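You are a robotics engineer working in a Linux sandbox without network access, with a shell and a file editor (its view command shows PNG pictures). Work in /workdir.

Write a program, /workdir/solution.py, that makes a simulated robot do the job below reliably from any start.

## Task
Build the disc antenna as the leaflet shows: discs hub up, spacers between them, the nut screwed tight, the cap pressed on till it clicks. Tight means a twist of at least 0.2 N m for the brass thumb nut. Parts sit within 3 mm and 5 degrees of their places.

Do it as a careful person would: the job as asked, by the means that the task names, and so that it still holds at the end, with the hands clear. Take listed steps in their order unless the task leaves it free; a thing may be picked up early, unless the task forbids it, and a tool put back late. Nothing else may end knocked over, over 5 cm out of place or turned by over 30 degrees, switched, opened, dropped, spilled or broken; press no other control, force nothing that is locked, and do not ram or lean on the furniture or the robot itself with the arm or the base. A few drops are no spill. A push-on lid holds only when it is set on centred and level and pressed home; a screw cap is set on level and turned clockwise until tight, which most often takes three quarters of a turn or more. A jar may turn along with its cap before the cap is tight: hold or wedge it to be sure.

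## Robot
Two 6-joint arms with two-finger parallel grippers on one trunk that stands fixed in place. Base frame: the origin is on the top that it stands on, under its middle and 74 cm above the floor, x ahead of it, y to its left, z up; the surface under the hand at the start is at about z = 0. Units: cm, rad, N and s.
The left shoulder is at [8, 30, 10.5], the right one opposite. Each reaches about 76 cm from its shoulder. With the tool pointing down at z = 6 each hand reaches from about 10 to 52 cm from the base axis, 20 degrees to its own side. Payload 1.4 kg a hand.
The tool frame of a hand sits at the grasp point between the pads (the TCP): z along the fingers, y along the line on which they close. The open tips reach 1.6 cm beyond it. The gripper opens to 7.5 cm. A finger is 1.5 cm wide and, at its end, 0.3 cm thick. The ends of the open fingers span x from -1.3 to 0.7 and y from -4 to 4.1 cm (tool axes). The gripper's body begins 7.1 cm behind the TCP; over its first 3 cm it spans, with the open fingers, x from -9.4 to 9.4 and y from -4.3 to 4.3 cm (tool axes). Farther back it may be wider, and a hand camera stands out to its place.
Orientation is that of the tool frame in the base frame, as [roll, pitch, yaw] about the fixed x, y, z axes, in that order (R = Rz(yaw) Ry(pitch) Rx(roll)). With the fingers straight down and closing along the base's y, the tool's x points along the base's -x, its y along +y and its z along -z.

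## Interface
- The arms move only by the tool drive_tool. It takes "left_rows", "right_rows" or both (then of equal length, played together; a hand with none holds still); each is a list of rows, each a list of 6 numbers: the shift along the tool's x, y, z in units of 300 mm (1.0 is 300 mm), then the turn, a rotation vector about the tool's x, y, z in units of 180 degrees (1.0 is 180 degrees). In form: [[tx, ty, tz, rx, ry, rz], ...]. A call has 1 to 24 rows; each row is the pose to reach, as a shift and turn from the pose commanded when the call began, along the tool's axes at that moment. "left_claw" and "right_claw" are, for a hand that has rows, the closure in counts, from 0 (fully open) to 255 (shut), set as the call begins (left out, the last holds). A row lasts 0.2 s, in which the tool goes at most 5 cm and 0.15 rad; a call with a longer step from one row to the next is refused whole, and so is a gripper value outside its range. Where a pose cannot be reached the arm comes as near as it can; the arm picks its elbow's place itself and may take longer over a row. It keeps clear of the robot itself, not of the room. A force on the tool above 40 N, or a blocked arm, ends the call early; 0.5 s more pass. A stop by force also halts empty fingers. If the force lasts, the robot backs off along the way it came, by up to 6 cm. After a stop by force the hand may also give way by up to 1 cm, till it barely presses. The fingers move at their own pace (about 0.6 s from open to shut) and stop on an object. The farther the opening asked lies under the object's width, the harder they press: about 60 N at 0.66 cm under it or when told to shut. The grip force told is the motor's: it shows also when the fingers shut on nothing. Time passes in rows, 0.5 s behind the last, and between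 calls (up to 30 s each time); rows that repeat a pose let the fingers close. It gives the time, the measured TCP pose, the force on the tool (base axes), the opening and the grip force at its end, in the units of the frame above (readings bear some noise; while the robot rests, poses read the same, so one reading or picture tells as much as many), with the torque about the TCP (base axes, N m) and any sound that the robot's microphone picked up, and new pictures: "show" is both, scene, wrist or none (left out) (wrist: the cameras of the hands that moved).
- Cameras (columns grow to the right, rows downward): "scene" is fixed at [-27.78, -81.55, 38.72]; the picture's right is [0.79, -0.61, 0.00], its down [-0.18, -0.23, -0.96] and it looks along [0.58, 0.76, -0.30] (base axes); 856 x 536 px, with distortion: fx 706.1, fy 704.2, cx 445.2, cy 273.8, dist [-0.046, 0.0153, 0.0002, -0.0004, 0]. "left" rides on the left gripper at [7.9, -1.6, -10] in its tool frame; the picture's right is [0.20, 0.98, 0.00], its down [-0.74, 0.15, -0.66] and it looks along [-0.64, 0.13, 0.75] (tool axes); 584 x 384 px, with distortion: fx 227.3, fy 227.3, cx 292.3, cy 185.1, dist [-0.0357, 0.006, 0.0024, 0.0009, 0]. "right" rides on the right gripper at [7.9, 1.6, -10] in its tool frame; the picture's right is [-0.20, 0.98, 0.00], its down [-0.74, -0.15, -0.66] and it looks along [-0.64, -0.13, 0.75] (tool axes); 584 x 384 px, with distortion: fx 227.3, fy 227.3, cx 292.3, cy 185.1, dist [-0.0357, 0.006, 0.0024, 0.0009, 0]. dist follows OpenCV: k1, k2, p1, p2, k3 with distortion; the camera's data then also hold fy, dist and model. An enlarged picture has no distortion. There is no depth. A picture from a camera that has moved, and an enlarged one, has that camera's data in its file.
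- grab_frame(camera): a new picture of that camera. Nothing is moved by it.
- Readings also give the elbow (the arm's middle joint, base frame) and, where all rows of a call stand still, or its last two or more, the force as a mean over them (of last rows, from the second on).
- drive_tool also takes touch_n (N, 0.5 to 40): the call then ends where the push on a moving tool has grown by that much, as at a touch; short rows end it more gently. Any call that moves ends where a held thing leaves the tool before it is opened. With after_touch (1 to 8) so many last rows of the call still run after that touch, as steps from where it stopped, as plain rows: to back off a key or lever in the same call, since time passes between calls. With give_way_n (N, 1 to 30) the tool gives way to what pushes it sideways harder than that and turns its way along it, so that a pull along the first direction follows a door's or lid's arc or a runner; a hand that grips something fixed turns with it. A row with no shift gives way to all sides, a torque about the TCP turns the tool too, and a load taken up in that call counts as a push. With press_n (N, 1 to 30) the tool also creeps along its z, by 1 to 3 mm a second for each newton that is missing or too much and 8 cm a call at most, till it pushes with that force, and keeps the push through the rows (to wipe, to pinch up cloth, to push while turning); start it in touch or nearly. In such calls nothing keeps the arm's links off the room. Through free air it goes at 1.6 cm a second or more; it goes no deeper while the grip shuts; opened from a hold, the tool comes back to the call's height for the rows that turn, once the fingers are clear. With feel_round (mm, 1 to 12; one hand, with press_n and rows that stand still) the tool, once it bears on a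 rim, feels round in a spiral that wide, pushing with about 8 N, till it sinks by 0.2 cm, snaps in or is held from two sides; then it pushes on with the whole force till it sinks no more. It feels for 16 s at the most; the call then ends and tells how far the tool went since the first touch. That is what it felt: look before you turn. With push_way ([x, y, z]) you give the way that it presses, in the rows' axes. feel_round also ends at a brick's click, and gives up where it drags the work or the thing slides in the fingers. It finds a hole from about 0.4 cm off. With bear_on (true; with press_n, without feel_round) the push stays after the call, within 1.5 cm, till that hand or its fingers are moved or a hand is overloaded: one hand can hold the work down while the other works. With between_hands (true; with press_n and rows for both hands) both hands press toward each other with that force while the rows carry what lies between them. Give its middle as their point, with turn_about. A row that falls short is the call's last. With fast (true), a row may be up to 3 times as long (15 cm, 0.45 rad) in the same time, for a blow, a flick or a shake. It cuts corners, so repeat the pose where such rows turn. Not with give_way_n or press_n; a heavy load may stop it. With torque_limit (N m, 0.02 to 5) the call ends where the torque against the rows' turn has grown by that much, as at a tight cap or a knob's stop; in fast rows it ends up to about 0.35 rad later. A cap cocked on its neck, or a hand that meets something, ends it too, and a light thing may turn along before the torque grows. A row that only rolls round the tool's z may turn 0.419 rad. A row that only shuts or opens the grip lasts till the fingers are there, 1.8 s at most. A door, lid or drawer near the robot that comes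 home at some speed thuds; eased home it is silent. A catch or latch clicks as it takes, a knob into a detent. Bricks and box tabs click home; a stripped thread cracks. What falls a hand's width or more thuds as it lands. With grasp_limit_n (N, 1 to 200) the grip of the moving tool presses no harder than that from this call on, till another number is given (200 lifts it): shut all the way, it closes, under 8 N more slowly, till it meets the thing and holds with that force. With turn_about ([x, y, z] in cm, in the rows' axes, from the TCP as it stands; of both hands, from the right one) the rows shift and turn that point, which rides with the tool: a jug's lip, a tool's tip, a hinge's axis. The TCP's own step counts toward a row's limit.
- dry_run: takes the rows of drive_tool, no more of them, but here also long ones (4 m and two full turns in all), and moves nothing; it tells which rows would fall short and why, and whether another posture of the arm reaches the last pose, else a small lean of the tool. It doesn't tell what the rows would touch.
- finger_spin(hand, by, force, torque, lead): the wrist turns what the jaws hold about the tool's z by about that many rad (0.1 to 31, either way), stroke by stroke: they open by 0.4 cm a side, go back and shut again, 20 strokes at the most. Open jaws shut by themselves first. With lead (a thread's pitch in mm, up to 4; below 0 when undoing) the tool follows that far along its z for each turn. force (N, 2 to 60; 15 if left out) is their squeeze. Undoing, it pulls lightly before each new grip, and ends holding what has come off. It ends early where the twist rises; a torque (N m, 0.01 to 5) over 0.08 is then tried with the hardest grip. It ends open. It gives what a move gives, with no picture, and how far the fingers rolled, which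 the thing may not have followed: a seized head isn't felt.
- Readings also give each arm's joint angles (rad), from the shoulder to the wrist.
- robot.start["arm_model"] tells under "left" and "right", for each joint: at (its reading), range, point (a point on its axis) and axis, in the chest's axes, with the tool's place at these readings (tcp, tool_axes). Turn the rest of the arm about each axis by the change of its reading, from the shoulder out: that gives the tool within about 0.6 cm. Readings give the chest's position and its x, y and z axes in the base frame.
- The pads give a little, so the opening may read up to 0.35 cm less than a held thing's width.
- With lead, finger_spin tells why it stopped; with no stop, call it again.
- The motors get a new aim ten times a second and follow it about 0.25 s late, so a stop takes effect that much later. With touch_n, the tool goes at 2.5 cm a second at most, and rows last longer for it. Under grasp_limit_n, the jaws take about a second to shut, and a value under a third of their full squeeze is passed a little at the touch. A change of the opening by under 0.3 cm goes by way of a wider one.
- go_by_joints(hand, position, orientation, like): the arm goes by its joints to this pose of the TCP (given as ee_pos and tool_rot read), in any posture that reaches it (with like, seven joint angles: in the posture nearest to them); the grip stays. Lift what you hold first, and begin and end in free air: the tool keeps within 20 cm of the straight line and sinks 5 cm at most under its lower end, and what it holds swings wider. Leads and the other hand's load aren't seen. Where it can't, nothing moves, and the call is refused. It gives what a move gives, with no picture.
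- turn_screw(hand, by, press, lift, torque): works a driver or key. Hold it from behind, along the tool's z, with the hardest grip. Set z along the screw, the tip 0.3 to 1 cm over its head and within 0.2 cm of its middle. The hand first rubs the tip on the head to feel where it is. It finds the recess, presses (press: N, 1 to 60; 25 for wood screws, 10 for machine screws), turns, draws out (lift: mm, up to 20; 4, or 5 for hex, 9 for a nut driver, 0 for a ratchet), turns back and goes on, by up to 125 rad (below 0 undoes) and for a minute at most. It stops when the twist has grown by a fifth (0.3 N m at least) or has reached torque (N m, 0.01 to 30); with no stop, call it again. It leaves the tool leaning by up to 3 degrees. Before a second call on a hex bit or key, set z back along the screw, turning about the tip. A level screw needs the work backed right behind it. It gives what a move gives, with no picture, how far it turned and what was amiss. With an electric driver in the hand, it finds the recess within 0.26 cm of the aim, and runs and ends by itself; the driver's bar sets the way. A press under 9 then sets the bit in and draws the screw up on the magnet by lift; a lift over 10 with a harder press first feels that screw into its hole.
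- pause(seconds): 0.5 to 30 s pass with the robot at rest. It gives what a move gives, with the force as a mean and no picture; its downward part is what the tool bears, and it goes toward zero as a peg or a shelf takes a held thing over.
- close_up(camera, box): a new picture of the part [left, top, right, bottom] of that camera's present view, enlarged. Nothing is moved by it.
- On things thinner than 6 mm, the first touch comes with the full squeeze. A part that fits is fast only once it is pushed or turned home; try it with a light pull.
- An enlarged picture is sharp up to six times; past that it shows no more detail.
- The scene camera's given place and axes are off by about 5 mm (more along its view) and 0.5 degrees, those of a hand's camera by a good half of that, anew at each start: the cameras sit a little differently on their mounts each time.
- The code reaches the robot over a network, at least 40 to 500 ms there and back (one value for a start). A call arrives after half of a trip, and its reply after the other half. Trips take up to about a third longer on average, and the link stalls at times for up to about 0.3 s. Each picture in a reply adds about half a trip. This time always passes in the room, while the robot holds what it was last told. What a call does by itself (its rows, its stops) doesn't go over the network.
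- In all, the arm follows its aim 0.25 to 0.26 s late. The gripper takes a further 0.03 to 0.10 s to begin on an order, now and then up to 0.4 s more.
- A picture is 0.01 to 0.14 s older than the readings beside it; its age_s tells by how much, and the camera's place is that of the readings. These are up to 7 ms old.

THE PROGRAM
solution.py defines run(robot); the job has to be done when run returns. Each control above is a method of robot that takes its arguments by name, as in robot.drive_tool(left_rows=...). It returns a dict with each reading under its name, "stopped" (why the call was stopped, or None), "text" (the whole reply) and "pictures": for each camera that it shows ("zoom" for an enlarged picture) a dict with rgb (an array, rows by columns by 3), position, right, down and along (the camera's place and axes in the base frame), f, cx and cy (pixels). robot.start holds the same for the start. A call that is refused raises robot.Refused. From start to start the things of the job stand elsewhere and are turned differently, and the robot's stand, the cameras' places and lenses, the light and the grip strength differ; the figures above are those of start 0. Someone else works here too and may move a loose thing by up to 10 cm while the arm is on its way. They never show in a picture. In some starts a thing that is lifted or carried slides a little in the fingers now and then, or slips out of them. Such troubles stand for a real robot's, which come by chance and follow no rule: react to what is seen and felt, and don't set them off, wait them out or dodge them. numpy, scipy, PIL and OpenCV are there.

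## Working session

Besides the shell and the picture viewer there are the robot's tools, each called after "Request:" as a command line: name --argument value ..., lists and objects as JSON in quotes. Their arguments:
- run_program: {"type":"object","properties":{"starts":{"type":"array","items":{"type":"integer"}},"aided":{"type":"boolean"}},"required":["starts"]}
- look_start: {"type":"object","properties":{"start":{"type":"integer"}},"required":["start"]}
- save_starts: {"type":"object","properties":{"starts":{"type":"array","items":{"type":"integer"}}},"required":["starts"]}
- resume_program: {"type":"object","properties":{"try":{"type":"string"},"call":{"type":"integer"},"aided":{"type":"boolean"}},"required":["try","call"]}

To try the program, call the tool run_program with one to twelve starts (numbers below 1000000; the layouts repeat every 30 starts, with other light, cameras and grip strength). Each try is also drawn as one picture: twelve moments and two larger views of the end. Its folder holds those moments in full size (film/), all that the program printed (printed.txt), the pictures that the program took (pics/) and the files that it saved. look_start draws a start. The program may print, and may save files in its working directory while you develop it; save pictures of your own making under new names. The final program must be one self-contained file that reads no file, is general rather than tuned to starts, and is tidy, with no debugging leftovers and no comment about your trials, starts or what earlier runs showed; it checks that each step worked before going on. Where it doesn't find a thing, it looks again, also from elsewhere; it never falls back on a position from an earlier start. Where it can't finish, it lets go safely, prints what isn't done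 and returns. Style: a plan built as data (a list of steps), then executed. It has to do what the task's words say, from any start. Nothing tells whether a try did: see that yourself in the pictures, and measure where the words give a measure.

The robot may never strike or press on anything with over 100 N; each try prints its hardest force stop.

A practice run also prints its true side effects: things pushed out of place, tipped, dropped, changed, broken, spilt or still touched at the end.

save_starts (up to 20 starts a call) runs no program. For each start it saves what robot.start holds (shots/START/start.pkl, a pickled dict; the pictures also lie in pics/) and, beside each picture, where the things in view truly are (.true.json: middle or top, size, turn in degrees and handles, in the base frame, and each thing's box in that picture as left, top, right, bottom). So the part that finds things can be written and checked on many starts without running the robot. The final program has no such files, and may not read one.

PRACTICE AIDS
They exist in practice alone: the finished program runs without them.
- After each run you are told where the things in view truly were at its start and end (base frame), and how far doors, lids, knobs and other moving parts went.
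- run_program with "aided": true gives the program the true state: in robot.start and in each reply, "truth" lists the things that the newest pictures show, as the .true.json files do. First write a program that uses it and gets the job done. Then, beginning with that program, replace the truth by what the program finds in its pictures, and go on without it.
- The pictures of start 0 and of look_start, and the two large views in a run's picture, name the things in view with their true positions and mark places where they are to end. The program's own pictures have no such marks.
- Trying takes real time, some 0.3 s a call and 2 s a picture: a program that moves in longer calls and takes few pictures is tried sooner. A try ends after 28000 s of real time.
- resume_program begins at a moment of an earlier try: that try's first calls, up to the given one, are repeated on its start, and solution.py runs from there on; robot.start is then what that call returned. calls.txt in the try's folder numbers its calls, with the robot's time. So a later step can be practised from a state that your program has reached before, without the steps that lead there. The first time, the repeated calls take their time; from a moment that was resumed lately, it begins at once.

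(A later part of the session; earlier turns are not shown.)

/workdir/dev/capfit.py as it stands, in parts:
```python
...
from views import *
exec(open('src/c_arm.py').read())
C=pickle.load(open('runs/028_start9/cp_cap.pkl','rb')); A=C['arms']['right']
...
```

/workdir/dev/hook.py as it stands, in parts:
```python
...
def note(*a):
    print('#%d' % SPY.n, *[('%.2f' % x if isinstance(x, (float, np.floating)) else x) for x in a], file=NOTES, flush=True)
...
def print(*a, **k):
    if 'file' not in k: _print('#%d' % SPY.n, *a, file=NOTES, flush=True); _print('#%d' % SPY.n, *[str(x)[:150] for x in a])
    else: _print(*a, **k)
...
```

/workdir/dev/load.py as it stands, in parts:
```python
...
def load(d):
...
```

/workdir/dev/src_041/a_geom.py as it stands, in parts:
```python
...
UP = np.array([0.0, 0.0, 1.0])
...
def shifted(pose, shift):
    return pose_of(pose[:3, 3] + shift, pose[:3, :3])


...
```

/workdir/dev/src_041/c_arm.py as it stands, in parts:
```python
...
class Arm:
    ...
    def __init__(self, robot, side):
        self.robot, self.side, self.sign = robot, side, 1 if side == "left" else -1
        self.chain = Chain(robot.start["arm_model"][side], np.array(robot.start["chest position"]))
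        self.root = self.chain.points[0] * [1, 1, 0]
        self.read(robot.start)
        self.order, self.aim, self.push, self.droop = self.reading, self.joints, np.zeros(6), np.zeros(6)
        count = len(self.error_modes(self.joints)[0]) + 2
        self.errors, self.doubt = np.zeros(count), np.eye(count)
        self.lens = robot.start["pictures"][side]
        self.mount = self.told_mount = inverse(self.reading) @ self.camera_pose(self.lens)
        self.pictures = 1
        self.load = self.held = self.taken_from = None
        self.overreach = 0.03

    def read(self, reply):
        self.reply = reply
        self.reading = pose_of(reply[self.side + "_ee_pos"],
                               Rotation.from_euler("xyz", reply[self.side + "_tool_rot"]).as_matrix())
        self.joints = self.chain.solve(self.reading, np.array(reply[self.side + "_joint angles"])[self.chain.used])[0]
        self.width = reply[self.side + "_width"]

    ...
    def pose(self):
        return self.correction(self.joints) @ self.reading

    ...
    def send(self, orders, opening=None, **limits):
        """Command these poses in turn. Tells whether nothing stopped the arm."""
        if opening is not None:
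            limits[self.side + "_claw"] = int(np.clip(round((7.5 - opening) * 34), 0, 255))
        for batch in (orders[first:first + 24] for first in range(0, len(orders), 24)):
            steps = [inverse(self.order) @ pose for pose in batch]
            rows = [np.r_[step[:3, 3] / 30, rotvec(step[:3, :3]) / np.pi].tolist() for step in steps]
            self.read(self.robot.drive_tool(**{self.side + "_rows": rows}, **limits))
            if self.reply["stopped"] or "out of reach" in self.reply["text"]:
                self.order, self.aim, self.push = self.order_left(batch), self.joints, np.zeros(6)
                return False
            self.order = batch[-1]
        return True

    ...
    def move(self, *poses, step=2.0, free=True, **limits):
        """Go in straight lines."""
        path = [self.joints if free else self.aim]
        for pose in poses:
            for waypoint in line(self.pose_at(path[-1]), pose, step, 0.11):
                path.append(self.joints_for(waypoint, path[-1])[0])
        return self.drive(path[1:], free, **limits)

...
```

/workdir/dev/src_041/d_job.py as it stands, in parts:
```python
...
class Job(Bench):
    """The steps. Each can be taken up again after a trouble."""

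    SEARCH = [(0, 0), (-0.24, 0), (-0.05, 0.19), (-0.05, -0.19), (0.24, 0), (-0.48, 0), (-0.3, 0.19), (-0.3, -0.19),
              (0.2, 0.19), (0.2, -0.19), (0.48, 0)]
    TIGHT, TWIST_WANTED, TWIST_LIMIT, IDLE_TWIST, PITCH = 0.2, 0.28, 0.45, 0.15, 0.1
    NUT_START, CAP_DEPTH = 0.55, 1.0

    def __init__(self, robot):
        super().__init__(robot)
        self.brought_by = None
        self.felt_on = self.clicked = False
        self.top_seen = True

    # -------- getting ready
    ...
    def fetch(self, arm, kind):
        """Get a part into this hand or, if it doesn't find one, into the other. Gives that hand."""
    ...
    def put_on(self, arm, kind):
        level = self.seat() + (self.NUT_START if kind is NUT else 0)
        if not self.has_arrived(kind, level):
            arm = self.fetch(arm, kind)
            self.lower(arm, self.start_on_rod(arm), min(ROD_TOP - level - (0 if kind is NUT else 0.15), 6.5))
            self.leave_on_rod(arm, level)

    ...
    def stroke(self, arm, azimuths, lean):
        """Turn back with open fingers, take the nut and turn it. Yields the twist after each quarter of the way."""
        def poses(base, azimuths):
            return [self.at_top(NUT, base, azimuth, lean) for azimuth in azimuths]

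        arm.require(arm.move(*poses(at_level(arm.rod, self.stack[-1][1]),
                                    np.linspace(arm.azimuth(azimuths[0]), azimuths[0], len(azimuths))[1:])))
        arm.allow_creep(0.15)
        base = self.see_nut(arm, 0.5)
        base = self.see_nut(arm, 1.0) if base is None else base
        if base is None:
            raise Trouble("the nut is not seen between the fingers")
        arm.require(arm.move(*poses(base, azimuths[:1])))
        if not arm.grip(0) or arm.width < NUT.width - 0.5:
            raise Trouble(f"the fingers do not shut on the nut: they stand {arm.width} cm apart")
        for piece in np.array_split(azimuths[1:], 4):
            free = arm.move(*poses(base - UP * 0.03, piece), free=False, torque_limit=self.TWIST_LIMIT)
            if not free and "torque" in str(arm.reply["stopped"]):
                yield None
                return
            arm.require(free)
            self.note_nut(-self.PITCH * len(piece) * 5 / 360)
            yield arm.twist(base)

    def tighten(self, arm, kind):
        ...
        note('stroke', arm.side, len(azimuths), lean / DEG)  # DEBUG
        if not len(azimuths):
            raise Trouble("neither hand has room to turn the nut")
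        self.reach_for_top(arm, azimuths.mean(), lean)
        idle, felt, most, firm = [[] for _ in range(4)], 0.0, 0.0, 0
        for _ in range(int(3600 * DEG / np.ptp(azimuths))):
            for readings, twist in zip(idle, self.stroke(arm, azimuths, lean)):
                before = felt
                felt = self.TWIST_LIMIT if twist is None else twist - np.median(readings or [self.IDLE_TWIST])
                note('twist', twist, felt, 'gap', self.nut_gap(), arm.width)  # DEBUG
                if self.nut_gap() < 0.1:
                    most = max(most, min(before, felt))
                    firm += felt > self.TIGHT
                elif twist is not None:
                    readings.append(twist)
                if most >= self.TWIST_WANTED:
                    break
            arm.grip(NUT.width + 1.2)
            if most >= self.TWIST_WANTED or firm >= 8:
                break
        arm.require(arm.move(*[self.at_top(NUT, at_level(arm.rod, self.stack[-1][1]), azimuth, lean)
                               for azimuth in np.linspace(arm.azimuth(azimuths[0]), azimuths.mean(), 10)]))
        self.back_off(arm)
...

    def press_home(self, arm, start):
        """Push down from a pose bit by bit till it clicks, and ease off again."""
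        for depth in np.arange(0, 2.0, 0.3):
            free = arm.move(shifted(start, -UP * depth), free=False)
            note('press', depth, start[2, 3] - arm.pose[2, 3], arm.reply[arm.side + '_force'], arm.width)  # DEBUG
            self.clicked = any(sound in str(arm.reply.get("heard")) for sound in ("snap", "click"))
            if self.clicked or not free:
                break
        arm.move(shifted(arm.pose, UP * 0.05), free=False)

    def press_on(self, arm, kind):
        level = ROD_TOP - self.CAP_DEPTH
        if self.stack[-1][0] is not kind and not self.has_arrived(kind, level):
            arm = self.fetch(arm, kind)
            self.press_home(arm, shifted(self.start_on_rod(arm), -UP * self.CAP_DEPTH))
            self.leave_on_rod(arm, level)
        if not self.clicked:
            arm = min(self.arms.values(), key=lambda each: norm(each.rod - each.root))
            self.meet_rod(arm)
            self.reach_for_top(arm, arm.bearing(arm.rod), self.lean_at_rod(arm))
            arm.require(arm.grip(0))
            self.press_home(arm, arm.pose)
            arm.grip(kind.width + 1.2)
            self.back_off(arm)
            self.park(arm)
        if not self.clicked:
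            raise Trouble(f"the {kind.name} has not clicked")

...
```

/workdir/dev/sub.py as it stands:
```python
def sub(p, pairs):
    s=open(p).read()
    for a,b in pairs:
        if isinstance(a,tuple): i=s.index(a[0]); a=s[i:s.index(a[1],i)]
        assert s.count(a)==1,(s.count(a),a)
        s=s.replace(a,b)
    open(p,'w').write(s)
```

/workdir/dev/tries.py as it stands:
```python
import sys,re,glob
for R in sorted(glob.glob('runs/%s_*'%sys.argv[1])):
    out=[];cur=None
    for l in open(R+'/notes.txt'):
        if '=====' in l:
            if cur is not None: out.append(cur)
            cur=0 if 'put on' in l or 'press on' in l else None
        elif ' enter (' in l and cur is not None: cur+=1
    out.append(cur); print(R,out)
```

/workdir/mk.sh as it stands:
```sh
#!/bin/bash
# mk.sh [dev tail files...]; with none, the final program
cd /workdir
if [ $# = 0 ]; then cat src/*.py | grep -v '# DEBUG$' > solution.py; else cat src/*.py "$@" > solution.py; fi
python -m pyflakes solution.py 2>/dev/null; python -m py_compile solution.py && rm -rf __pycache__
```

```bash
cd /workdir && cat > dev/nutturn.py <<'E'
import pickle,glob,re,sys,numpy as np
for d in sorted(sum([glob.glob('/workdir/runs/%s_*'%r) for r in sys.argv[1:]],[])):
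    N=open(d+'/notes.txt').read()
    tw=[(int(a),float(b)) for a,b in re.findall(r'#(\d+) twist \S+ (\S+) gap',N)]
    if not tw: continue
    L=pickle.load(open(d+'/log.pkl','rb'))
    def turn(e,name):
        t=e['r'].get('truth')
        if not t: return None
        for cam in (t.values() if isinstance(t,dict) else [t]):
            for x in (cam if isinstance(cam,list) else cam.get('things',[])):
                if isinstance(x,dict) and x.get('name')==name: return x
    ev=[]
    for e in L:
        if e['n']>=tw[-14][0]-4 or tw[0][0]-4<=e['n']<tw[0][0]:
            f,n=turn(e,'antenna foot'),turn(e,'brass thumb nut')
            if f and n: ev.append((e['n'],f,n))
    key=[k for k in ev[0][1] if 'turn' in k][0] if ev else None
    out=[];last=None
    items=sorted([(n,'t',v) for n,v in tw[-14:]]+[(n,'e',(f[key],u[key])) for n,f,u in ev],key=lambda x:x[0])
    f0=ev[0][1][key] if ev else 0
    for n,k,v in items:
        if k=='t': out.append('%.2f'%v)
        else:
            rel=v[1]-v[0]
            if last is not None and n>tw[-14][0]:
                dd=(last-rel+90)%360-90
                if abs(dd)>2: out.append('[%d|%d]'%(dd,(f0-v[0]+180)%360-180))
            last=rel
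    print(d[-8:],' '.join(out))
E
python - <<'E'
import pickle
L=pickle.load(open('/workdir/runs/041_start114/log.pkl','rb'))
e=[e for e in L if e['n']==835][0]; print(e['name'], list(e['r'].keys())); print(str(e['r']['truth'])[:1500]); print(e['r']['text'][:600])
print({(e['name'],str(e['r'].get('heard'))) for e in L})
E
```

```text
close_up ['stopped', 'text', '4.87 times; it has an f, cx and cy of its own', 'truth']
[{'name': 'antenna foot', 'centre': [17.9, 5.6, 10.4], 'size': [11.0, 11.0, 20.7], 'yaw': 47.0, 'tilt': 0, 'foot_top_z': [0.0, 20.7]}, {'name': 'large silver disc', 'centre': [17.8, 5.7, 3.2], 'size': [9.6, 9.6, 1.2], 'yaw': 172.0, 'tilt': 0, 'foot_top_z': [2.6, 3.8]}, {'name': 'short white spacer', 'centre': [17.9, 5.6, 6.6], 'size': [1.5, 1.5, 1.1], 'yaw': 136.0, 'tilt': 0, 'foot_top_z': [6.0, 7.1]}, {'name': 'copper disc', 'centre': [17.9, 5.7, 5.5], 'size': [6.8, 6.8, 1.2], 'yaw': -168.0, 'tilt': 0, 'foot_top_z': [4.9, 6.1]}, {'name': 'short white spacer', 'centre': [17.9, 5.7, 4.3], 'size': [1.5, 1.5, 1.1], 'yaw': -118.0, 'tilt': 0, 'foot_top_z': [3.8, 4.9]}, {'name': 'gold disc', 'centre': [17.9, 5.7, 7.7], 'size': [5.4, 5.4, 1.2], 'yaw': 131.0, 'tilt': 0, 'foot_top_z': [7.1, 8.3]}, {'name': 'long black spacer', 'centre': [17.9, 5.6, 9.3], 'size': [1.5, 1.5, 2.0], 'yaw': 22.0, 'tilt': 0, 'foot_top_z': [8.3, 10.3]}, {'name': 'small silver disc', 'centre': [17.9, 5.7, 10.9], 'size': [4.2, 4.2, 1.2], 'yaw': 136.0, 'tilt': 0, 'foot_top_z': [10.3, 11.5]}, {'name': 'long black spacer', 'centre': [17.9, 5.7, 15.7], 'size': [1.5, 1.5, 2.0], 'yaw': -91.0, 'tilt': 0, 'foot_top_z': [14.7, 16.7]}, {'name': 'small silver disc', 'centre': [17.9, 5.7, 14.1], 'size': [4.2, 4.2, 1.2], 'yaw': 155.0, 'tilt': 0, 'foot_top_z': [13.5, 14.7]}, {'name': 'long black spacer',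 'centre': [18.0, 5.6, 12.5], 'size': [1.5, 1.5, 2.0], 'yaw': -99.0, 'tilt': 0, 'foot_top_z': [11.5, 13.5]}, {'name': 'sma
4.87 times; it has an f, cx and cy of its own
{('grab_frame', 'None'), ('drive_tool', 'None'), ('drive_tool', 'snap'), ('close_up', 'None'), ('drive_tool', 'thud')}
```

```bash
cd /workdir && sed -i "s/key=\[k for k in ev\[0\]\[1\] if 'turn' in k\]\[0\] if ev else None/key='yaw'/" dev/nutturn.py && python dev/nutturn.py 038 039 041
```

```text
start100 -0.01 0.00 [20|0] 0.00 [19|0] 0.05 [19|0] 0.09 [20|0] 0.10 [20|0] 0.15 [20|0] 0.11 [19|0] 0.24 [19|0] 0.19 [20|0] 0.25 [19|0] 0.25 [6|0] 0.31 [19|0] 0.33 [19|0]
start102 -0.01 -0.00 [21|0] -0.00 [21|0] 0.03 [24|0] -0.03 [24|0] 0.07 [20|0] 0.11 [20|0] 0.12 [24|0] 0.15 [24|0] 0.21 [20|0] 0.21 [20|0] 0.28 [23|1] 0.31 [24|1] 0.34 [20|1]
start103 0.05 -0.02 [19|0] 0.05 [20|0] 0.01 [24|0] 0.00 [26|0] 0.03 [19|0] 0.07 [20|0] 0.09 [23|1] 0.13 [25|1] 0.19 [19|1] 0.16 [19|2] 0.22 [23|3] 0.32 [23|4] 0.33 [17|7]
start107 -0.04 0.05 [20|0] 0.02 [24|0] 0.02 [26|0] 0.01 [19|0] 0.12 [20|0] 0.11 [25|0] 0.14 [24|0] 0.20 [20|0] 0.21 [20|0] 0.14 [22|2] 0.27 [23|3] 0.34 [19|4] 0.31 [14|9]
start113 -0.02 0.03 [21|0] -0.03 [25|0] -0.02 [24|0] 0.06 [20|0] 0.01 [21|0] 0.08 [24|0] 0.11 [25|0] 0.15 [20|0] 0.20 [19|0] 0.12 [22|2] 0.27 [23|3] 0.33 [20|3] 0.33 [16|6]
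_start90 -0.02 0.01 [25|0] -0.06 [19|0] -0.01 [20|0] 0.02 [24|0] 0.05 [24|0] 0.11 [20|0] 0.07 [21|0] 0.14 [24|0] 0.15 [24|0] 0.19 [20|0] 0.25 [20|0] 0.32 [22|0] 0.41 [24|0]
_start91 0.05 -0.01 [20|0] -0.01 [20|0] 0.04 [25|0] 0.01 [24|0] 0.02 [20|0] 0.07 [20|0] 0.08 [24|0] 0.15 [24|0] 0.18 [20|0] 0.19 [20|0] 0.23 [23|0] 0.33 [25|0] 0.32 [19|0]
_start95 0.03 0.06 [20|0] 0.12 [24|0] 0.20 [25|0] 0.17 [20|0] 0.17 [19|0] 0.25 [23|1] 0.30 [25|1] 0.27 [18|3] 0.35 [19|4] 0.28 [22|5] 0.45 0.20 0.45
_start96 -0.01 0.02 [25|1] 0.00 [25|1] -0.00 [19|1] 0.06 [20|1] 0.10 [25|1] 0.16 [25|1] 0.20 [19|1] 0.15 [21|1] 0.22 [24|1] 0.28 [24|1] 0.27 [20|1] 0.29 [20|1] 0.45 [12|4]
_start99 -0.02 -0.01 [20|0] 0.05 [24|0] 0.04 [25|0] 0.09 [20|0] 0.10 [20|0] 0.08 [24|0] 0.11 [25|0] 0.20 [20|0] 0.20 [20|0] 0.26 [24|0] 0.25 [23|1] 0.36 [17|4] 0.40 [19|5]
start108 0.04 0.09 [23|1] 0.15 [23|2] 0.14 [20|2] 0.12 [21|2] 0.21 [24|2] 0.26 [22|4] 0.24 [20|4] 0.24 [20|4] 0.19 [22|5] 0.70 [8|9] 0.21 0.45 0.45
start109 0.01 -0.02 [20|0] -0.01 [20|0] -0.01 [24|0] 0.06 [25|0] 0.04 [20|0] 0.07 [20|0] 0.12 [22|3] 0.15 [24|3] 0.21 [18|4] 0.23 [17|7] 0.28 [23|8] 0.32 [23|9] 0.30 [19|10]
start110 0.01 -0.01 [20|0] 0.01 [20|0] 0.03 [24|0] 0.05 [25|0] 0.04 [20|0] 0.12 [20|0] 0.12 [24|0] 0.18 [26|0] 0.22 [19|0] 0.24 [21|0] 0.27 [23|1] 0.31 [24|1] 0.34 [19|2]
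start111 -0.01 0.03 [20|1] -0.01 [21|1] 0.03 [24|1] 0.06 [25|1] 0.03 [21|1] 0.04 [19|1] 0.12 [24|1] 0.16 [24|1] 0.19 [21|1] 0.20 [19|1] 0.26 [23|1] 0.32 [25|1] 0.31 [20|1]
start112 0.01 -0.01 [25|0] 0.04 [20|0] 0.01 [20|0] 0.03 [25|0] -0.00 [25|0] 0.02 [20|0] 0.08 [20|0] 0.09 [24|0] 0.14 [25|0] 0.18 [20|0] 0.16 [20|0] 0.28 [23|0] 0.29 [25|0]
start115 0.02 -0.01 [20|0] -0.00 [21|0] 0.00 [24|0] 0.06 [25|0] 0.08 [20|0] 0.06 [19|1] 0.11 [24|1] 0.17 [24|1] 0.23 [20|1] 0.21 [20|1] 0.24 [24|1] 0.30 [24|2] 0.31 [17|4]
start116 -0.01 -0.01 [20|1] -0.01 [21|1] 0.03 [25|1] 0.06 [24|1] 0.08 [20|1] 0.08 [20|1] 0.15 [23|3] 0.18 [21|5] 0.22 [17|7] -0.01 [19|9] 0.26 [21|12] 0.33 [22|14] 0.32 [18|15]
start117 0.01 0.04 [21|1] 0.02 [20|1] 0.06 [24|1] 0.04 [24|1] 0.06 [20|1] 0.04 [21|1] 0.14 [24|1] 0.14 [25|1] 0.19 [20|1] 0.15 [20|1] 0.24 [23|1] 0.29 [23|2] 0.34 [20|2]
_start66 0.04 0.01 [19|0] 0.01 [21|0] 0.03 [25|0] 0.06 [24|0] 0.08 [20|0] 0.10 [20|0] 0.13 [23|0] 0.18 [25|0] 0.15 [20|0] 0.19 [19|0] 0.25 [23|0] 0.36 [25|0] 0.32 [20|0]
_start68 -0.01 0.03 [24|0] 0.02 [26|0] 0.02 [20|0] 0.03 [20|0] 0.02 [24|0] 0.06 [25|0] 0.07 [19|1] 0.18 [20|1] 0.15 [23|1] 0.24 [25|1] 0.23 [19|1] 0.32 [20|1] 0.31 [23|1]
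_start98 -0.00 0.02 [20|2] 0.02 [20|2] 0.03 [25|2] 0.06 [24|2] 0.06 [20|2] 0.06 [20|2] 0.14 [24|2] 0.20 [24|2] 0.27 [20|2] 0.25 [20|2] 0.19 [22|4] 0.39 [21|6] 0.40 [20|6]
start114 0.02 0.01 [20|1] 0.08 [20|1] 0.01 [25|1] 0.13 [24|1] 0.19 [20|1] 0.16 [20|1] 0.16 [23|2] 0.26 [22|4] 0.31 [20|5] 0.02 [13|11] 0.27 [22|14] 0.67 [14|22] 0.95
start120 -0.01 0.01 [24|0] -0.01 [25|0] 0.02 [20|0] 0.02 [20|0] 0.11 [24|0] 0.12 [25|0] 0.10 [20|0] 0.20 [21|0] 0.28 [24|0] 0.25 [24|0] 0.26 [19|1] 0.30 [19|2] 0.34 [22|3]
start121 0.04 0.02 [20|0] 0.02 [24|0] 0.02 [25|0] 0.03 [20|0] 0.06 [19|1] 0.10 [24|1] 0.13 [25|1] 0.18 [19|2] 0.12 [20|2] 0.22 [24|2] 0.25 [24|2] 0.30 [19|3] 0.31 [16|7]
start122 -0.04 -0.04 [20|3] 0.02 [21|3] 0.04 [24|3] -0.00 [19|3] 0.02 [19|3] 0.03 [20|4] 0.03 [22|4] 0.14 [18|4] 0.16 [18|4] 0.19 [17|4] 0.13 [23|4] 0.31 [17|5] 0.31 [19|7]
start123 0.01 0.02 [25|0] 0.03 [21|0] 0.04 [19|0] 0.00 [24|0] 0.03 [26|0] 0.09 [19|0] 0.14 [20|0] 0.11 [24|0] 0.18 [24|0] 0.18 [20|0] 0.22 [21|0] 0.31 [23|1] 0.32 [25|1]
start124 0.00 0.02 [24|3] 0.01 [25|3] 0.03 [20|3] -0.12 [20|3] 0.08 [24|3] 0.17 [25|3] 0.20 [20|3] 0.16 [13|8] 0.24 [23|8] 0.23 [25|9] 0.27 [20|9] 0.28 [20|9] 0.45 [23|9]
start125 0.04 0.01 [20|0] -0.05 [21|0] -0.02 [24|0] 0.03 [25|0] 0.05 [19|0] 0.11 [21|0] 0.15 [24|0] 0.16 [24|0] 0.26 [20|0] 0.21 [20|0] 0.21 [24|0] 0.33 [23|0] 0.30 [21|0]
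start127 0.06 -0.03 [25|0] 0.07 [20|0] 0.03 [20|0] 0.03 [25|0] 0.04 [25|0] 0.05 [20|0] 0.07 [20|0] 0.11 [24|0] 0.25 [24|0] 0.22 [20|0] 0.24 [17|3] 0.31 [23|3] 0.30 [25|3]
start130 0.03 0.03 [20|1] -0.01 [20|1] 0.03 [20|1] 0.04 [19|1] 0.09 [19|1] 0.11 [17|1] 0.13 [18|1] 0.17 [20|1] 0.23 [20|1] 0.15 [17|2] 0.26 [20|2] 0.28 [20|2] 0.28 [20|2]
start131 0.02 0.05 [24|0] 0.06 [25|0] 0.06 [20|0] 0.08 [20|0] 0.15 [24|0] 0.16 [25|0] 0.19 [19|0] 0.20 [20|0] 0.25 [24|0] 0.24 [24|1] 0.26 [18|2] 0.32 [19|3] 0.45 [9|8]
start133 0.02 0.01 [24|0] 0.07 [20|0] 0.10 [21|0] 0.06 [25|0] 0.17 [23|0] 0.15 [20|0] 0.25 [21|0] 0.18 [22|2] 0.29 [21|5] 0.27 [16|8] 0.17 [16|12] 0.33 [22|14] 0.45 [14|19]
start134 0.03 0.04 [20|2] 0.07 [20|2] 0.06 [19|2] 0.14 [20|2] 0.16 [19|2] 0.05 [14|2] 0.14 [19|2] 0.23 [20|2] 0.19 [20|2] 0.28 [20|2] 0.19 [19|2] 0.29 [18|3] 0.68 [14|7]
```

```bash
cd /workdir && python - <<'E'
import sys; sys.path.insert(0,'dev')
from sub import sub
sub('src/c_arm.py',[
('''        self.overreach = 0.03
''','''        self.overreach, self.sounds = 0.03, []
'''),
('''            if self.reply["stopped"] or "out of reach" in self.reply["text"]:
''','''            if self.reply.get("heard"):
                self.sounds.append((self.reply["t"], str(self.reply["heard"])))
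            if self.reply["stopped"] or "out of reach" in self.reply["text"]:
'''),
])
sub('src/d_job.py',[
('''        self.felt_on = self.clicked = False
        self.top_seen = True
''','''        self.felt_on, self.top_seen, self.pressed_at = False, True, np.inf
'''),
("TIGHT, TWIST_WANTED, TWIST_LIMIT, IDLE_TWIST, PITCH = 0.2, 0.28, 0.45, 0.15, 0.1",
 "TIGHT, TWIST_WANTED, TWIST_LIMIT, IDLE_TWIST, PITCH = 0.2, 0.27, 0.36, 0.15, 0.1"),
('''                felt = self.TWIST_LIMIT if twist is None else twist - np.median(readings or [self.IDLE_TWIST])
''','''                felt = min(twist - np.median(readings or [self.IDLE_TWIST]), self.TWIST_LIMIT)
'''),
('''                    most = max(most, min(before, felt))
''','''                    most = max(most, (before + felt) / 2)
'''),
("                elif twist is not None:\n","                elif twist < np.inf:\n"),
("                yield None\n","                yield np.inf\n"),
("torque_limit=self.TWIST_LIMIT)","torque_limit=self.TWIST_LIMIT + 0.1)"),
(("    def press_home(","    def press_on("),'''    def has_clicked(self):
        """Whether the cap has been heard to snap on, and not to pop off since."""
        sounds = sorted(sound for arm in self.arms.values() for sound in arm.sounds if sound[0] > self.pressed_at)
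        return re.findall("snap|click|pop", " ".join(text for _, text in sounds))[-1:] in (["snap"], ["click"])

    def press_home(self, arm, start):
        """Push down from a pose bit by bit till it clicks, and ease off again."""
        for depth in np.arange(0, 2.0, 0.3):
            free = arm.move(shifted(start, -UP * depth), free=False)
            note('press', depth, start[2, 3] - arm.pose[2, 3], arm.reply[arm.side + '_force'], arm.width)  # DEBUG
            if self.has_clicked() or not free:
                break
        arm.move(shifted(arm.pose, -UP * 0.1), free=False)

'''),
('''            arm = self.fetch(arm, kind)
            self.press_home(''','''            arm = self.fetch(arm, kind)
            self.pressed_at = arm.reply["t"]
            self.press_home('''),
('''        if not self.clicked:
            arm = min(''','''        if not self.has_clicked():
            arm = min('''),
('''        if not self.clicked:
            raise''','''        if not self.has_clicked():
            raise'''),
])
E
cat > dev/tail.py <<'E'
RESUME='/workdir/runs/041_start120/cp0821.gz'
_hc = Job.has_clicked
def press_home(self, arm, start):
    _ph(self, arm, start)
    if not getattr(self, 'once', 0):
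        self.once = 1
        for h in (0.2, 0.4, 0.8, 1.2):
            arm.move(shifted(start, UP * h), free=False); note('pull', h, arm.pose[2, 3] - start[2, 3], arm.reply[arm.side + '_force'])
            if not self.has_clicked(): break
        arm.move(shifted(start, UP * 0.2), free=False)
_ph = Job.press_home; Job.press_home = press_home
E
./mk.sh dev/hook.py dev/tail.py; ls runs/041_start120/cp08*
```

```text
runs/041_start120/cp0821.gz
```

Request:
resume_program --try "041_start120" --call 821 --aided true

```text
start 120: the program ran to its end; ended at 1564 s after 54 calls; force stops 0; side effects: none; picture: runs/042_start120/film.png
truly, at the start (base frame, cm): antenna foot middle [18.3, -5.5, 10.4], turned 55.0 degrees; large silver disc middle [35.4, 23.6, 1.0], turned -86.0 degrees; short white spacer middle [24.3, -34.5, 1.0], turned -178.0 degrees; copper disc middle [37.2, 13.1, 1.0], turned -86.0 degrees; short white spacer middle [22.8, -39.5, 1.0], turned -90.0 degrees; gold disc middle [23.6, 23.9, 1.0], turned -86.0 degrees; long black spacer middle [24.7, -48.0, 1.4], turned -148.0 degrees; small silver disc middle [22.6, 12.7, 1.0], turned -165.0 degrees; long black spacer middle [29.4, -32.5, 1.4], turned -90.0 degrees; small silver disc middle [28.1, 17.0, 1.0], turned -86.0 degrees; long black spacer middle [30.4, -39.8, 1.4], turned -123.0 degrees; small silver disc middle [37.4, -33.5, 1.0], turned -90.0 degrees; brass thumb nut middle [37.4, -40.7, 1.1], turned -90.0 degrees; red tip cap middle [37.4, -46.9, 1.2], turned -90.0 degrees; blue test lead middle [33.0, 37.5, 0.3]; spacer tray middle [30.6, -39.5, 0.6], turned -90.0 degrees
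truly, at the end (base frame, cm): antenna foot middle [18.2, -5.6, 10.4], turned 52.0 degrees; large silver disc middle [18.2, -5.7, 3.2], turned -144.0 degrees; copper disc middle [18.2, -5.6, 5.4], turned -140.0 degrees; gold disc middle [18.2, -5.6, 7.7], turned -106.0 degrees; long black spacer middle [18.1, -5.7, 12.5], turned -61.0 degrees; small silver disc middle [18.1, -5.6, 14.1], turned 162.0 degrees; long black spacer middle [18.2, -5.6, 15.7], turned -39.0 degrees; small silver disc middle [18.2, -5.6, 10.9], turned -145.0 degrees; long black spacer middle [18.2, -5.6, 9.3], turned -54.0 degrees; small silver disc middle [18.1, -5.7, 17.3], turned -40.0 degrees; brass thumb nut middle [18.2, -5.6, 18.6], turned 156.0 degrees; red tip cap middle [18.2, -5.6, 20.5], turned -1.0 degrees; blue test plug middle [20.9, 39.5, 0.6], turned 90.0 degrees; grey test plug middle [20.9, 41.5, 0.6], turned 90.0 degrees; grey test plug middle [20.9, 45.5, 0.6], turned 90.0 degrees; spacer tray middle [30.6, -39.5, 0.6], turned -90.0 degrees
#875 built
```

```bash
cd /workdir && tail -32 runs/042_start120/notes.txt | cut -c1-160; python - <<'E'
import pickle
for r in ('041_start120','042_start120','041_start121'):
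  L=pickle.load(open('/workdir/runs/%s/log.pkl'%r,'rb'))
  for e in L[-(26 if r[2]=='2' else 10):]:
    t=[x for x in e['r'].get('truth') or [] if 'cap' in x['name']]
    f=[x for x in e['r'].get('truth') or [] if 'foot' in x['name']]
    print(r,e['n'],e['name'],e['r'].get('heard'),e['r'].get('right_ee_pos'),t and (t[0]['centre'],t[0]['tilt']),f and (f[0]['centre'],f[0]['tilt']))
E
```

```text
#826       learn [-0.07  1.39  1.81] chi 0.5
#829 inspect red cap score 0.79 [ 0.15  0.09 -0.04] [-0.95 -1.41] True
#829       learn [0.04 0.95 1.41] chi 0.3
#832 down [ 0.02  0.01  0.01  0.01 -0.1  -0.06]
#833 gripped 1.26 60.10
#836 held score 0.94 [0.7  0.   2.01] [-0.03  0.02  0.  ] [-0.47 -1.    0.29] 1.26
#838 held score 0.92 [0.69 0.   2.03] [-0.01 -0.    0.02] [-0.02 -0.15  0.02] 1.26
#839 on rod brass thumb nut score 0.83 [-0.15  0.07 -0.07] [-0.19 -0.14  0.  ]
#839       learn [ 0.13  0.1   0.07 -0.03  0.24] chi 1.0
#842 on rod brass thumb nut score 0.88 [ 0.    0.04 -0.03] [ 0.03 -0.07  0.  ]
#842       learn [ 0.04 -0.02  0.03 -0.08  0.  ] chi 0.5
#846 held score 0.91 [ 0.69 -0.    2.02] [-0.01 -0.01  0.02] [ 0.12 -0.   -0.07] 1.26
#847 on rod brass thumb nut score 0.87 [-0.    0.04 -0.01] [-0.01 -0.05  0.  ]
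#847       learn [ 0.04 -0.01  0.01 -0.04  0.03] chi 0.4
#851 enter (0, 0) [ 0.02  0.01 -0.74 -0.08  0.22  0.01] [ 3.01 -0.32  3.6 ] -0.08
#852 held score 0.90 [ 0.69 -0.01  2.03] [-0.01 -0.01  0.02] [ 0.13  0.   -0.08] 1.26
#853 press 0.00 -0.08 [1.7, 2.5, 6.2] 1.26
#854 press 0.30 -0.03 [0.2, 0.8, 9.5] 1.26
#855 !! ['heard: snap']
#855 press 0.60 0.10 [-0.6, -2.7, 12.8] 1.26
#857 pull 0.20 0.01 [-1.1, -2.8, -12.4]
#858 !! ['heard: pop']
#858 pull 0.40 0.40 [-1.1, -1.6, -3.5]
#862 on rod red cap score 0.84 [0.1  0.02 0.13] [-0.22 -1.87  0.  ]
#862       learn [-0.01 -0.07 -0.13 -1.54  1.08] chi 3.6
#865 on rod red cap score 0.76 [ 0.02 -0.    0.1 ] [-0.37 -1.73  0.  ]
#865       learn [ 0.   -0.   -0.1  -1.35  1.14] chi 1.9
#869 press 0.00 -0.00 [1.4, 2.6, 3.5] 1.27
#870 press 0.30 0.08 [0.6, 0.1, 8.5] 1.27
#871 !! ['heard: snap']
#871 press 0.60 0.21 [0.3, -1.4, 9.0] 1.27
#875 built
041_start120 851 drive_tool None [18.59, -6.31, 21.85] ([18.2, -5.6, 20.9], 2) ([18.2, -5.6, 10.4], 0)
041_start120 852 close_up None None ([18.2, -5.6, 20.9], 2) ([18.2, -5.6, 10.4], 0)
041_start120 853 drive_tool None [18.59, -6.3, 21.64] ([18.2, -5.6, 20.7], 2) ([18.2, -5.6, 10.4], 0)
041_start120 854 drive_tool None [18.51, -6.24, 21.56] ([18.2, -5.6, 20.6], 1) ([18.2, -5.6, 10.4], 0)
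041_start120 855 drive_tool snap [18.54, -6.32, 21.41] ([18.2, -5.6, 20.5], 0) ([18.2, -5.6, 10.4], 0)
041_start120 856 drive_tool pop [18.5, -6.34, 21.52] ([18.2, -5.6, 20.6], 1) ([18.2, -5.6, 10.4], 0)
041_start120 857 drive_tool None [18.55, -6.33, 21.68] ([18.2, -5.6, 20.7], 0) ([18.2, -5.6, 10.4], 0)
041_start120 858 drive_tool None [16.22, -10.78, 24.18] ([18.2, -5.6, 20.7], 0) ([18.2, -5.6, 10.4], 0)
041_start120 859 close_up None None ([18.2, -5.6, 20.7], 0) ([18.2, -5.6, 10.4], 0)
041_start120 860 drive_tool None [21.66, -37.29, 16.33] ([18.2, -5.6, 20.7], 0) ([18.2, -5.6, 10.4], 0)
042_start120 850 drive_tool None [18.48, -6.36, 22.07] ([18.2, -5.6, 21.1], 1) ([18.2, -5.6, 10.4], 0)
042_start120 851 drive_tool None [18.47, -6.37, 21.77] ([18.2, -5.6, 20.8], 2) ([18.2, -5.6, 10.4], 0)
042_start120 852 close_up None None ([18.2, -5.6, 20.8], 2) ([18.2, -5.6, 10.4], 0)
042_start120 853 drive_tool None [18.46, -6.37, 21.58] ([18.2, -5.6, 20.7], 1) ([18.2, -5.6, 10.4], 0)
042_start120 854 drive_tool None [18.43, -6.34, 21.53] ([18.2, -5.6, 20.6], 1) ([18.2, -5.6, 10.4], 0)
042_start120 855 drive_tool snap [18.43, -6.38, 21.4] ([18.2, -5.6, 20.5], 0) ([18.2, -5.6, 10.4], 0)
042_start120 856 drive_tool None [18.44, -6.41, 21.48] ([18.2, -5.6, 20.5], 0) ([18.2, -5.6, 10.4], 0)
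042_start120 857 drive_tool None [18.47, -6.4, 21.52] ([18.2, -5.6, 20.5], 2) ([18.2, -5.6, 10.4], 0)
042_start120 858 drive_tool pop [18.46, -6.39, 21.9] ([18.2, -5.6, 20.9], 1) ([18.2, -5.6, 10.4], 0)
042_start120 859 drive_tool None [18.49, -6.44, 21.69] ([18.2, -5.6, 20.7], 1) ([18.2, -5.6, 10.4], 0)
042_start120 860 drive_tool None [18.53, -6.4, 21.69] ([18.2, -5.6, 20.7], 0) ([18.2, -5.6, 10.4], 0)
042_start120 861 drive_tool None [16.18, -10.8, 24.16] ([18.2, -5.6, 20.7], 0) ([18.2, -5.6, 10.4], 0)
042_start120 862 close_up None None ([18.2, -5.6, 20.7], 0) ([18.2, -5.6, 10.4], 0)
042_start120 863 drive_tool None [21.68, -37.4, 16.3] ([18.2, -5.6, 20.7], 0) ([18.2, -5.6, 10.4], 0)
042_start120 864 drive_tool None [18.26, -6.66, 24.51] ([18.2, -5.6, 20.7], 0) ([18.2, -5.6, 10.4], 0)
042_start120 865 close_up None None ([18.2, -5.6, 20.7], 0) ([18.2, -5.6, 10.4], 0)
042_start120 866 drive_tool None [18.38, -6.64, 22.86] ([18.2, -5.6, 20.7], 0) ([18.2, -5.6, 10.4], 0)
042_start120 867 drive_tool None [18.39, -6.64, 21.3] ([18.2, -5.6, 20.7], 0) ([18.2, -5.6, 10.4], 0)
042_start120 868 drive_tool None [18.37, -6.6, 21.31] ([18.2, -5.7, 20.7], 1) ([18.2, -5.6, 10.4], 0)
042_start120 869 drive_tool None [18.41, -6.6, 21.31] ([18.2, -5.7, 20.7], 1) ([18.2, -5.6, 10.4], 0)
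042_start120 870 drive_tool None [18.4, -6.52, 21.23] ([18.2, -5.6, 20.6], 1) ([18.2, -5.6, 10.4], 0)
042_start120 871 drive_tool snap [18.34, -6.56, 21.09] ([18.2, -5.7, 20.5], 1) ([18.2, -5.6, 10.4], 0)
042_start120 872 drive_tool None [18.35, -6.56, 21.14] ([18.2, -5.7, 20.5], 2) ([18.2, -5.6, 10.4], 0)
042_start120 873 drive_tool None [18.42, -6.52, 21.13] ([18.2, -5.6, 20.5], 0) ([18.2, -5.6, 10.4], 0)
042_start120 874 drive_tool None [16.05, -10.73, 23.63] ([18.2, -5.6, 20.5], 0) ([18.2, -5.6, 10.4], 0)
042_start120 875 drive_tool None [21.66, -37.44, 16.26] ([18.2, -5.6, 20.5], 0) ([18.2, -5.6, 10.4], 0)
041_start121 832 close_up None None ([26.0, 2.1, 20.8], 2) ([26.0, 2.0, 10.4], 0)
041_start121 833 drive_tool None [25.77, 1.86, 22.09] ([26.0, 2.1, 20.7], 1) ([26.0, 2.0, 10.4], 0)
041_start121 834 drive_tool None [25.8, 1.85, 22.02] ([26.0, 2.1, 20.6], 1) ([26.0, 2.0, 10.4], 0)
041_start121 835 drive_tool None [25.82, 1.84, 21.95] ([26.0, 2.1, 20.6], 0) ([26.0, 2.0, 10.4], 0)
041_start121 836 drive_tool snap [25.74, 1.8, 21.81] ([26.0, 2.0, 20.5], 0) ([26.0, 2.0, 10.4], 0)
041_start121 837 drive_tool None [25.73, 1.81, 21.98] ([26.0, 2.0, 20.5], 0) ([26.0, 2.0, 10.4], 0)
041_start121 838 drive_tool None [25.73, 1.81, 21.97] ([26.0, 2.0, 20.5], 0) ([26.0, 2.0, 10.4], 0)
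041_start121 839 drive_tool None [23.07, -2.5, 24.49] ([26.0, 2.0, 20.5], 0) ([26.0, 2.0, 10.4], 0)
041_start121 840 close_up None None ([26.0, 2.0, 20.5], 0) ([26.0, 2.0, 10.4], 0)
041_start121 841 drive_tool None [22.28, -37.59, 16.51] ([26.0, 2.0, 20.5], 0) ([26.0, 2.0, 10.4], 0)
```

```bash
cd /workdir; python dev/tries.py 041; grep -E "WRONG|a plate|askew|stand up|!!" runs/041_*/notes.txt | grep -v "thud\|snap" | cut -c1-200; for s in 123 124 125; do grep -B4 -A14 "held thing left" runs/041_start$s/notes.txt | cut -c1-170 | head -30; done
```

```text
runs/041_start114 [2, 1, 1, 1, 2, 1, 1, 1, 1, 1, 2, 1, 1]
runs/041_start120 [1, 1, 1, 1, 1, 1, 1, 1, 1, 1, 2, 1, 1]
runs/041_start121 [1, 1, 1, 1, 1, 1, 1, 1, 1, 1, 1, 1, 1]
runs/041_start122 [1, 1, 1, 1, 1, 1, 1, 1, 1, 1, 1, 2, 1]
runs/041_start123 [1, 1, 1, 1, 1, 1, 1, 2, 1, 1, 1, 1, 1]
runs/041_start124 [1, 1, 1, 1, 1, 1, 1, 1, 1, 1, 1, 1, 1]
runs/041_start125 [1, 1, 1, 1, 1, 1, 1, 1, 1, 1, 1, 1, 1]
runs/041_start127 [1, 1, 1, 1, 1, 1, 1, 1, 1, 1, 1, 1, 1]
runs/041_start130 [1, 1, 1, 1, 1, 1, 1, 1, 1, 1, 1, 1, 1]
runs/041_start131 [1, 1, 1, 1, 1, 1, 1, 1, 1, 1, 1, 2, 1]
runs/041_start133 [1, 1, 1, 1, 1, 1, 1, 1, 1, 1, 2, 1, 1]
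runs/041_start134 [1, 1, 1, 1, 1, 1, 1, 1, 1, 1, 1, 2, 1]
runs/041_start114/notes.txt:#58 askew 0.87 [-0.07 -0.06  0.14] [ 0.   -0.01  1.  ] upright 0.87
runs/041_start114/notes.txt:#108 WRONG COLOUR
runs/041_start120/notes.txt:#539 askew 0.87 [-0.28  0.21  0.02] [0.02 0.01 1.  ] upright 0.87
runs/041_start120/notes.txt:#856 !! ['heard: pop']
runs/041_start123/notes.txt:#566 askew 0.72 [-0.15 -0.36  1.59] [-0.47  0.88 -0.01] upright 0.40
runs/041_start123/notes.txt:#566 stand up -2.09 0 -24.00 True
runs/041_start123/notes.txt:#568 askew 0.61 [ 0.97 -0.58  0.84] [-0.45  0.89 -0.04] upright 0.45
runs/041_start123/notes.txt:#577 askew 0.72 [-0.1  -0.44  1.54] [-0.47  0.88 -0.01] upright 0.44
runs/041_start123/notes.txt:#577 stand up -2.09 0 -24.00 True
runs/041_start123/notes.txt:#579 askew 0.66 [ 0.84 -0.76  1.59] [-0.47  0.88 -0.01] upright 0.47
runs/041_start123/notes.txt:#579 stand up -2.09 0 -24.00 True
runs/041_start123/notes.txt:#603 askew 0.82 [-0.18  0.11  0.01] [0.01 0.   1.  ] upright 0.82
runs/041_start124/notes.txt:#275 askew 0.87 [ 0.04  0.11 -0.02] [ 0.   -0.01  1.  ] upright 0.87
runs/041_start124/notes.txt:#856 !! ['stopped in row 6 (right hand): the torque grew by the amount asked']
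runs/041_start125/notes.txt:#548 !! ['stopped in row 3 (right hand): the held thing left the tool']
runs/041_start125/notes.txt:#556 askew 0.82 [-0.05  0.07 -0.08] [ 0.03 -0.    1.  ] upright 0.82
runs/041_start130/notes.txt:#154 askew 0.85 [ 0.22 -0.03 -0.04] [-0. -0.  1.] upright 0.85
runs/041_start131/notes.txt:#811 !! ['stopped in row 4 (right hand): the torque grew by the amount asked']
runs/041_start133/notes.txt:#810 !! ['stopped in row 6 (right hand): the torque grew by the amount asked']
#551       learn [ 0.04  0.   -0.02] chi 0.1
#554 down [-0.05 -0.03  0.04 -0.12 -0.04  0.24]
#555 gripped 2.44 54.30
#558 held score 0.76 [0.68 0.01 1.88] [ 0.04 -0.03 -0.09] [-0.03  0.21  0.02] 2.44
#559 !! ['heard: thud', 'stopped in row 9 (right hand): the held thing left the tool']
#559 put on the nut: the right arm did not get there: stopped in row 9 (right hand): the held thing left the tool; the commanded pose is now the measured one
#565 sighting 0.42 [ 37.16 -34.7    0.4 ]
#566 askew 0.72 [-0.15 -0.36  1.59] [-0.47  0.88 -0.01] upright 0.40
#566 inspect brass thumb nut score 0.72 [-0.15 -0.36  1.59] [-50.6  -26.87] False
#566 stand up -2.09 0 -24.00 True
#568 askew 0.61 [ 0.97 -0.58  0.84] [-0.45  0.89 -0.04] upright 0.45
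#568 inspect brass thumb nut score 0.45 [ 0.38  0.4  -2.14] [3.46 3.  ] True
#568 put on the nut: the brass thumb nut is no longer seen where it was
#576 sighting 0.37 [ 37.15 -34.57   0.4 ]
#577 askew 0.72 [-0.1  -0.44  1.54] [-0.47  0.88 -0.01] upright 0.44
#577 inspect brass thumb nut score 0.72 [-0.1  -0.44  1.54] [-50.46 -27.14] False
#577 stand up -2.09 0 -24.00 True
#579 askew 0.66 [ 0.84 -0.76  1.59] [-0.47  0.88 -0.01] upright 0.47
#579 inspect brass thumb nut score 0.66 [ 0.84 -0.76  1.59] [-50.47 -27.13] False
#579 stand up -2.09 0 -24.00 True
#260       learn [-0.04 -0.24 -0.22] chi 0.6
#263 down [-0.01  0.11 -0.02  0.02  0.03  0.07]
#264 gripped 1.45 50.90
#267 held score 0.72 [0.67 0.02 1.87] [0.01 0.11 0.03] [-0.29  0.51  0.18] 1.45
#268 !! ['heard: thud', 'stopped in row 10 (left hand): the held thing left the tool']
#268 put on the gold disc: the left arm did not get there: stopped in row 10 (left hand): the held thing left the tool; the commanded pose is now the measured one
#274 sighting 0.84 [30.97 33.73  0.4 ]
#275 askew 0.87 [ 0.04  0.11 -0.02] [ 0.   -0.01  1.  ] upright 0.87
#275 inspect gold disc score 0.87 [ 0.04  0.11 -0.02] [0.5  0.23] False
#275 azimuth 0 0.00 lean 32.00 []
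#277 inspect gold disc score 0.84 [0.11 0.07 0.02] [ 0.1  -0.14] False
#280 inspect gold disc score 0.75 [0.02 0.02 0.02] [-0.01  0.04] False
#283 down [ 0.05 -0.    0.09 -0.07  0.05 -0.04]
#284 gripped 1.47 51.10
#287 held score 0.74 [0.68 0.01 1.88] [-0.03  0.   -0.06] [-0.01  0.15  0.  ] 1.47
#289 held score 0.74 [0.68 0.01 1.88] [ 0.01 -0.   -0.01] [-0.03  0.02  0.02] 1.47
#290 rod ('score 18.2', array([ 0.02,  0.02, -0.03]), array([ 0.04, -0.01,  0.  ]))
#290       learn [-0.03  0.    0.03 -0.03  0.04] chi 0.1
#292 rod ('score 18.2', array([0.02, 0.1 , 0.04]), array([ 0.12, -0.02,  0.  ]))
#292       learn [-0.08 -0.07 -0.04 -0.08  0.1 ] chi 2.1
#542 inspect brass thumb nut score 0.83 [-0.01  0.06  0.04] [ 0.04 -0.17] True
#542       learn [-0.04 -0.04  0.17] chi 0.1
#545 down [ 0.03 -0.01  0.03  0.06 -0.02  0.09]
#546 gripped 2.44 54.50
#548 !! ['stopped in row 3 (right hand): the held thing left the tool']
#548 put on the nut: the right arm did not get there: stopped in row 3 (right hand): the held thing left the tool; the commanded pose is now the measured one
#555 sighting 0.25 [ 32.57 -35.94   0.4 ]
#556 askew 0.82 [-0.05  0.07 -0.08] [ 0.03 -0.    1.  ] upright 0.82
#556 inspect brass thumb nut score 0.82 [-0.05  0.07 -0.08] [0.17 1.84] False
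#556 azimuth -50 0.29 lean 32.00 []
#558 inspect brass thumb nut score 0.85 [ 0.17 -0.03  0.16] [-0.36 -0.47] False
#561 inspect brass thumb nut score 0.80 [-0.02  0.17  0.  ] [-0.54 -0.41] False
#564 down [ 0.07 -0.09  0.06 -0.16 -0.04 -0.18]
#565 gripped 2.30 54.10
#568 held score 0.80 [ 0.77 -0.01  1.88] [-0.01  0.01 -0.03] [ 0.52  0.62 -0.33] 2.30
#570 held score 0.76 [ 0.75 -0.    1.9 ] [-0.01  0.    0.  ] [-0.03 -0.02  0.02] 2.30
#571 on rod small silver disc score 0.84 [-0.    0.04  0.02] [-0.11  0.02  0.  ]
#571       learn [ 0.04 -0.02 -0.02  0.08  0.08] chi 0.3
#574 on rod small silver disc score 0.77 [ 0.02 -0.07  0.05] [ 0.12 -0.02  0.  ]
#574       learn [-0.07  0.02 -0.05 -0.08 -0.09] chi 1.7
```

```bash
cd /workdir && cat > dev/slips.py <<'E'
import pickle,glob,re,sys,numpy as np
for d in sorted(sum([glob.glob('/workdir/runs/%s_*'%r) for r in sys.argv[1:]],[])):
    try: L=pickle.load(open(d+'/log.pkl','rb'))
    except Exception: continue
    N=open(d+'/notes.txt').read()
    for i,e in enumerate(L):
        if 'left the tool' in str(e['r']['stopped']):
            step=re.findall(r'#(\d+) ===== (.*?) real',N); s=[t for n,t in step if int(n)<e['n']][-1]
            side='left' if 'left_rows' in e['kw'] else 'right'
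            word=[w for w in ('large','copper','gold','small','white','black','nut','cap') if w in s][0]
            out={}
            for f in L[i:i+9]:
                for x in f['r'].get('truth') or []:
                    if word in x['name'] and 'plug' not in x['name'] and 'lead' not in x['name'] and x['centre'][2]<3: out[tuple(np.round(np.array(x['centre'][:2])/2))]=(x['centre'],x['tilt'])
            print(d[-12:],e['n'],s,e['r'][side+'_ee_pos'],list(out.values()))
E
python dev/slips.py 031 032 033 034 035 038 039 041; python - <<'E'
import pickle
L=pickle.load(open('/workdir/runs/041_start123/log.pkl','rb'))
print([x for x in L[-3]['r']['truth'] if 'nut' in x['name']])
E
```

```text
/031_start46 779 screw the nut tight [23.81, -39.29, 18.68] []
/033_start62 569 put on the nut [34.06, -39.69, 24.58] [([36.5, -40.5, 1.1], 0)]
/033_start63 67 put on the large silver disc [39.95, 22.35, 7.81] [([40.8, 22.5, 1.0], 0)]
/033_start75 326 put on the first small silver disc [45.04, 10.76, 24.56] [([40.1, 19.3, 0.6], 0), ([33.4, 32.9, 1.0], 0), ([42.4, -18.5, 1.0], 0)]
038_start102 415 put on the second black spacer [31.76, -31.39, 24.66] [([31.0, -37.3, 1.1], 90), ([29.8, -21.5, 1.4], 0)]
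/039_start66 69 put on the large silver disc [40.26, 26.75, 7.6] [([41.3, 26.7, 1.0], 0)]
/039_start68 198 put on the second white spacer [23.34, 10.45, 25.0] [([24.1, 4.5, 0.6], 0)]
/039_start68 369 put on the first small silver disc [27.74, 25.65, 24.06] [([17.7, 31.9, 1.0], 0), ([29.9, 33.3, 1.0], 0), ([32.5, -13.7, 1.0], 0)]
041_start123 559 put on the nut [42.91, -37.64, 24.96] [([37.7, -34.7, 1.6], 90)]
041_start124 268 put on the gold disc [33.74, 31.71, 25.02] [([30.6, 34.5, 1.0], 0)]
041_start125 548 put on the nut [31.91, -35.57, 4.54] [([32.5, -35.7, 1.1], 0)]
[{'name': 'brass thumb nut', 'centre': [39.2, -9.9, 18.6], 'size': [2.6, 2.6, 1.4], 'yaw': -36.0, 'tilt': 0, 'foot_top_z': [17.9, 19.3]}]
```

```bash
cd /workdir && ./mk.sh && awk 'length>120{print FILENAME": "FNR": "$0}' solution.py; python - <<'E'
import ast,re,collections
src=open('/workdir/solution.py').read(); t=ast.parse(src)
names=collections.Counter(re.findall(r'\w+',src))
for n in ast.walk(t):
    if isinstance(n,(ast.FunctionDef,ast.ClassDef)) and names[n.name]<2: print('unused def',n.name)
    if isinstance(n,ast.Name) and isinstance(n.ctx,ast.Store) and names[n.id]<2: print('unused name',n.id,n.lineno)
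    if isinstance(n,ast.Attribute) and isinstance(n.ctx,ast.Store) and names[n.attr]<2: print('unused attr',n.attr,n.lineno)
    if isinstance(n,ast.FunctionDef):
        loads={x.id for x in ast.walk(n) if isinstance(x,ast.Name) and isinstance(x.ctx,ast.Load)}
        for x in ast.walk(n):
            if isinstance(x,ast.Name) and isinstance(x.ctx,ast.Store) and x.id not in loads and x.id!='_': print('unused local',n.name,x.id)
        for a in n.args.args:
            if a.arg not in loads and a.arg!='self': print('unused arg',n.name,a.arg)
print(len(src.split('\n')), [l for l in src.split('\n') if re.search(r'note\(|overlay|DEBUG|truth|open\(',l)])
E
```

```text
solution.py: 790:         blur = inverse(fit.certainty + np.diag([1, 1, 1, 1, 1, 1.0])) + np.diag([0, 0, level_sd, axis_sd, axis_sd, 0]) ** 2
solution.py: 1316:                  5 * (part.floor - (hand[:, 2] - hand[:, 3]).min()), (np.abs(hand[:, 1]) + hand[:, 3]).max() - BENCH_HALF]
unused arg edges axis
unused arg edges eye
unused arg learn_rod kind
unused arg tighten kind
1743 []
```

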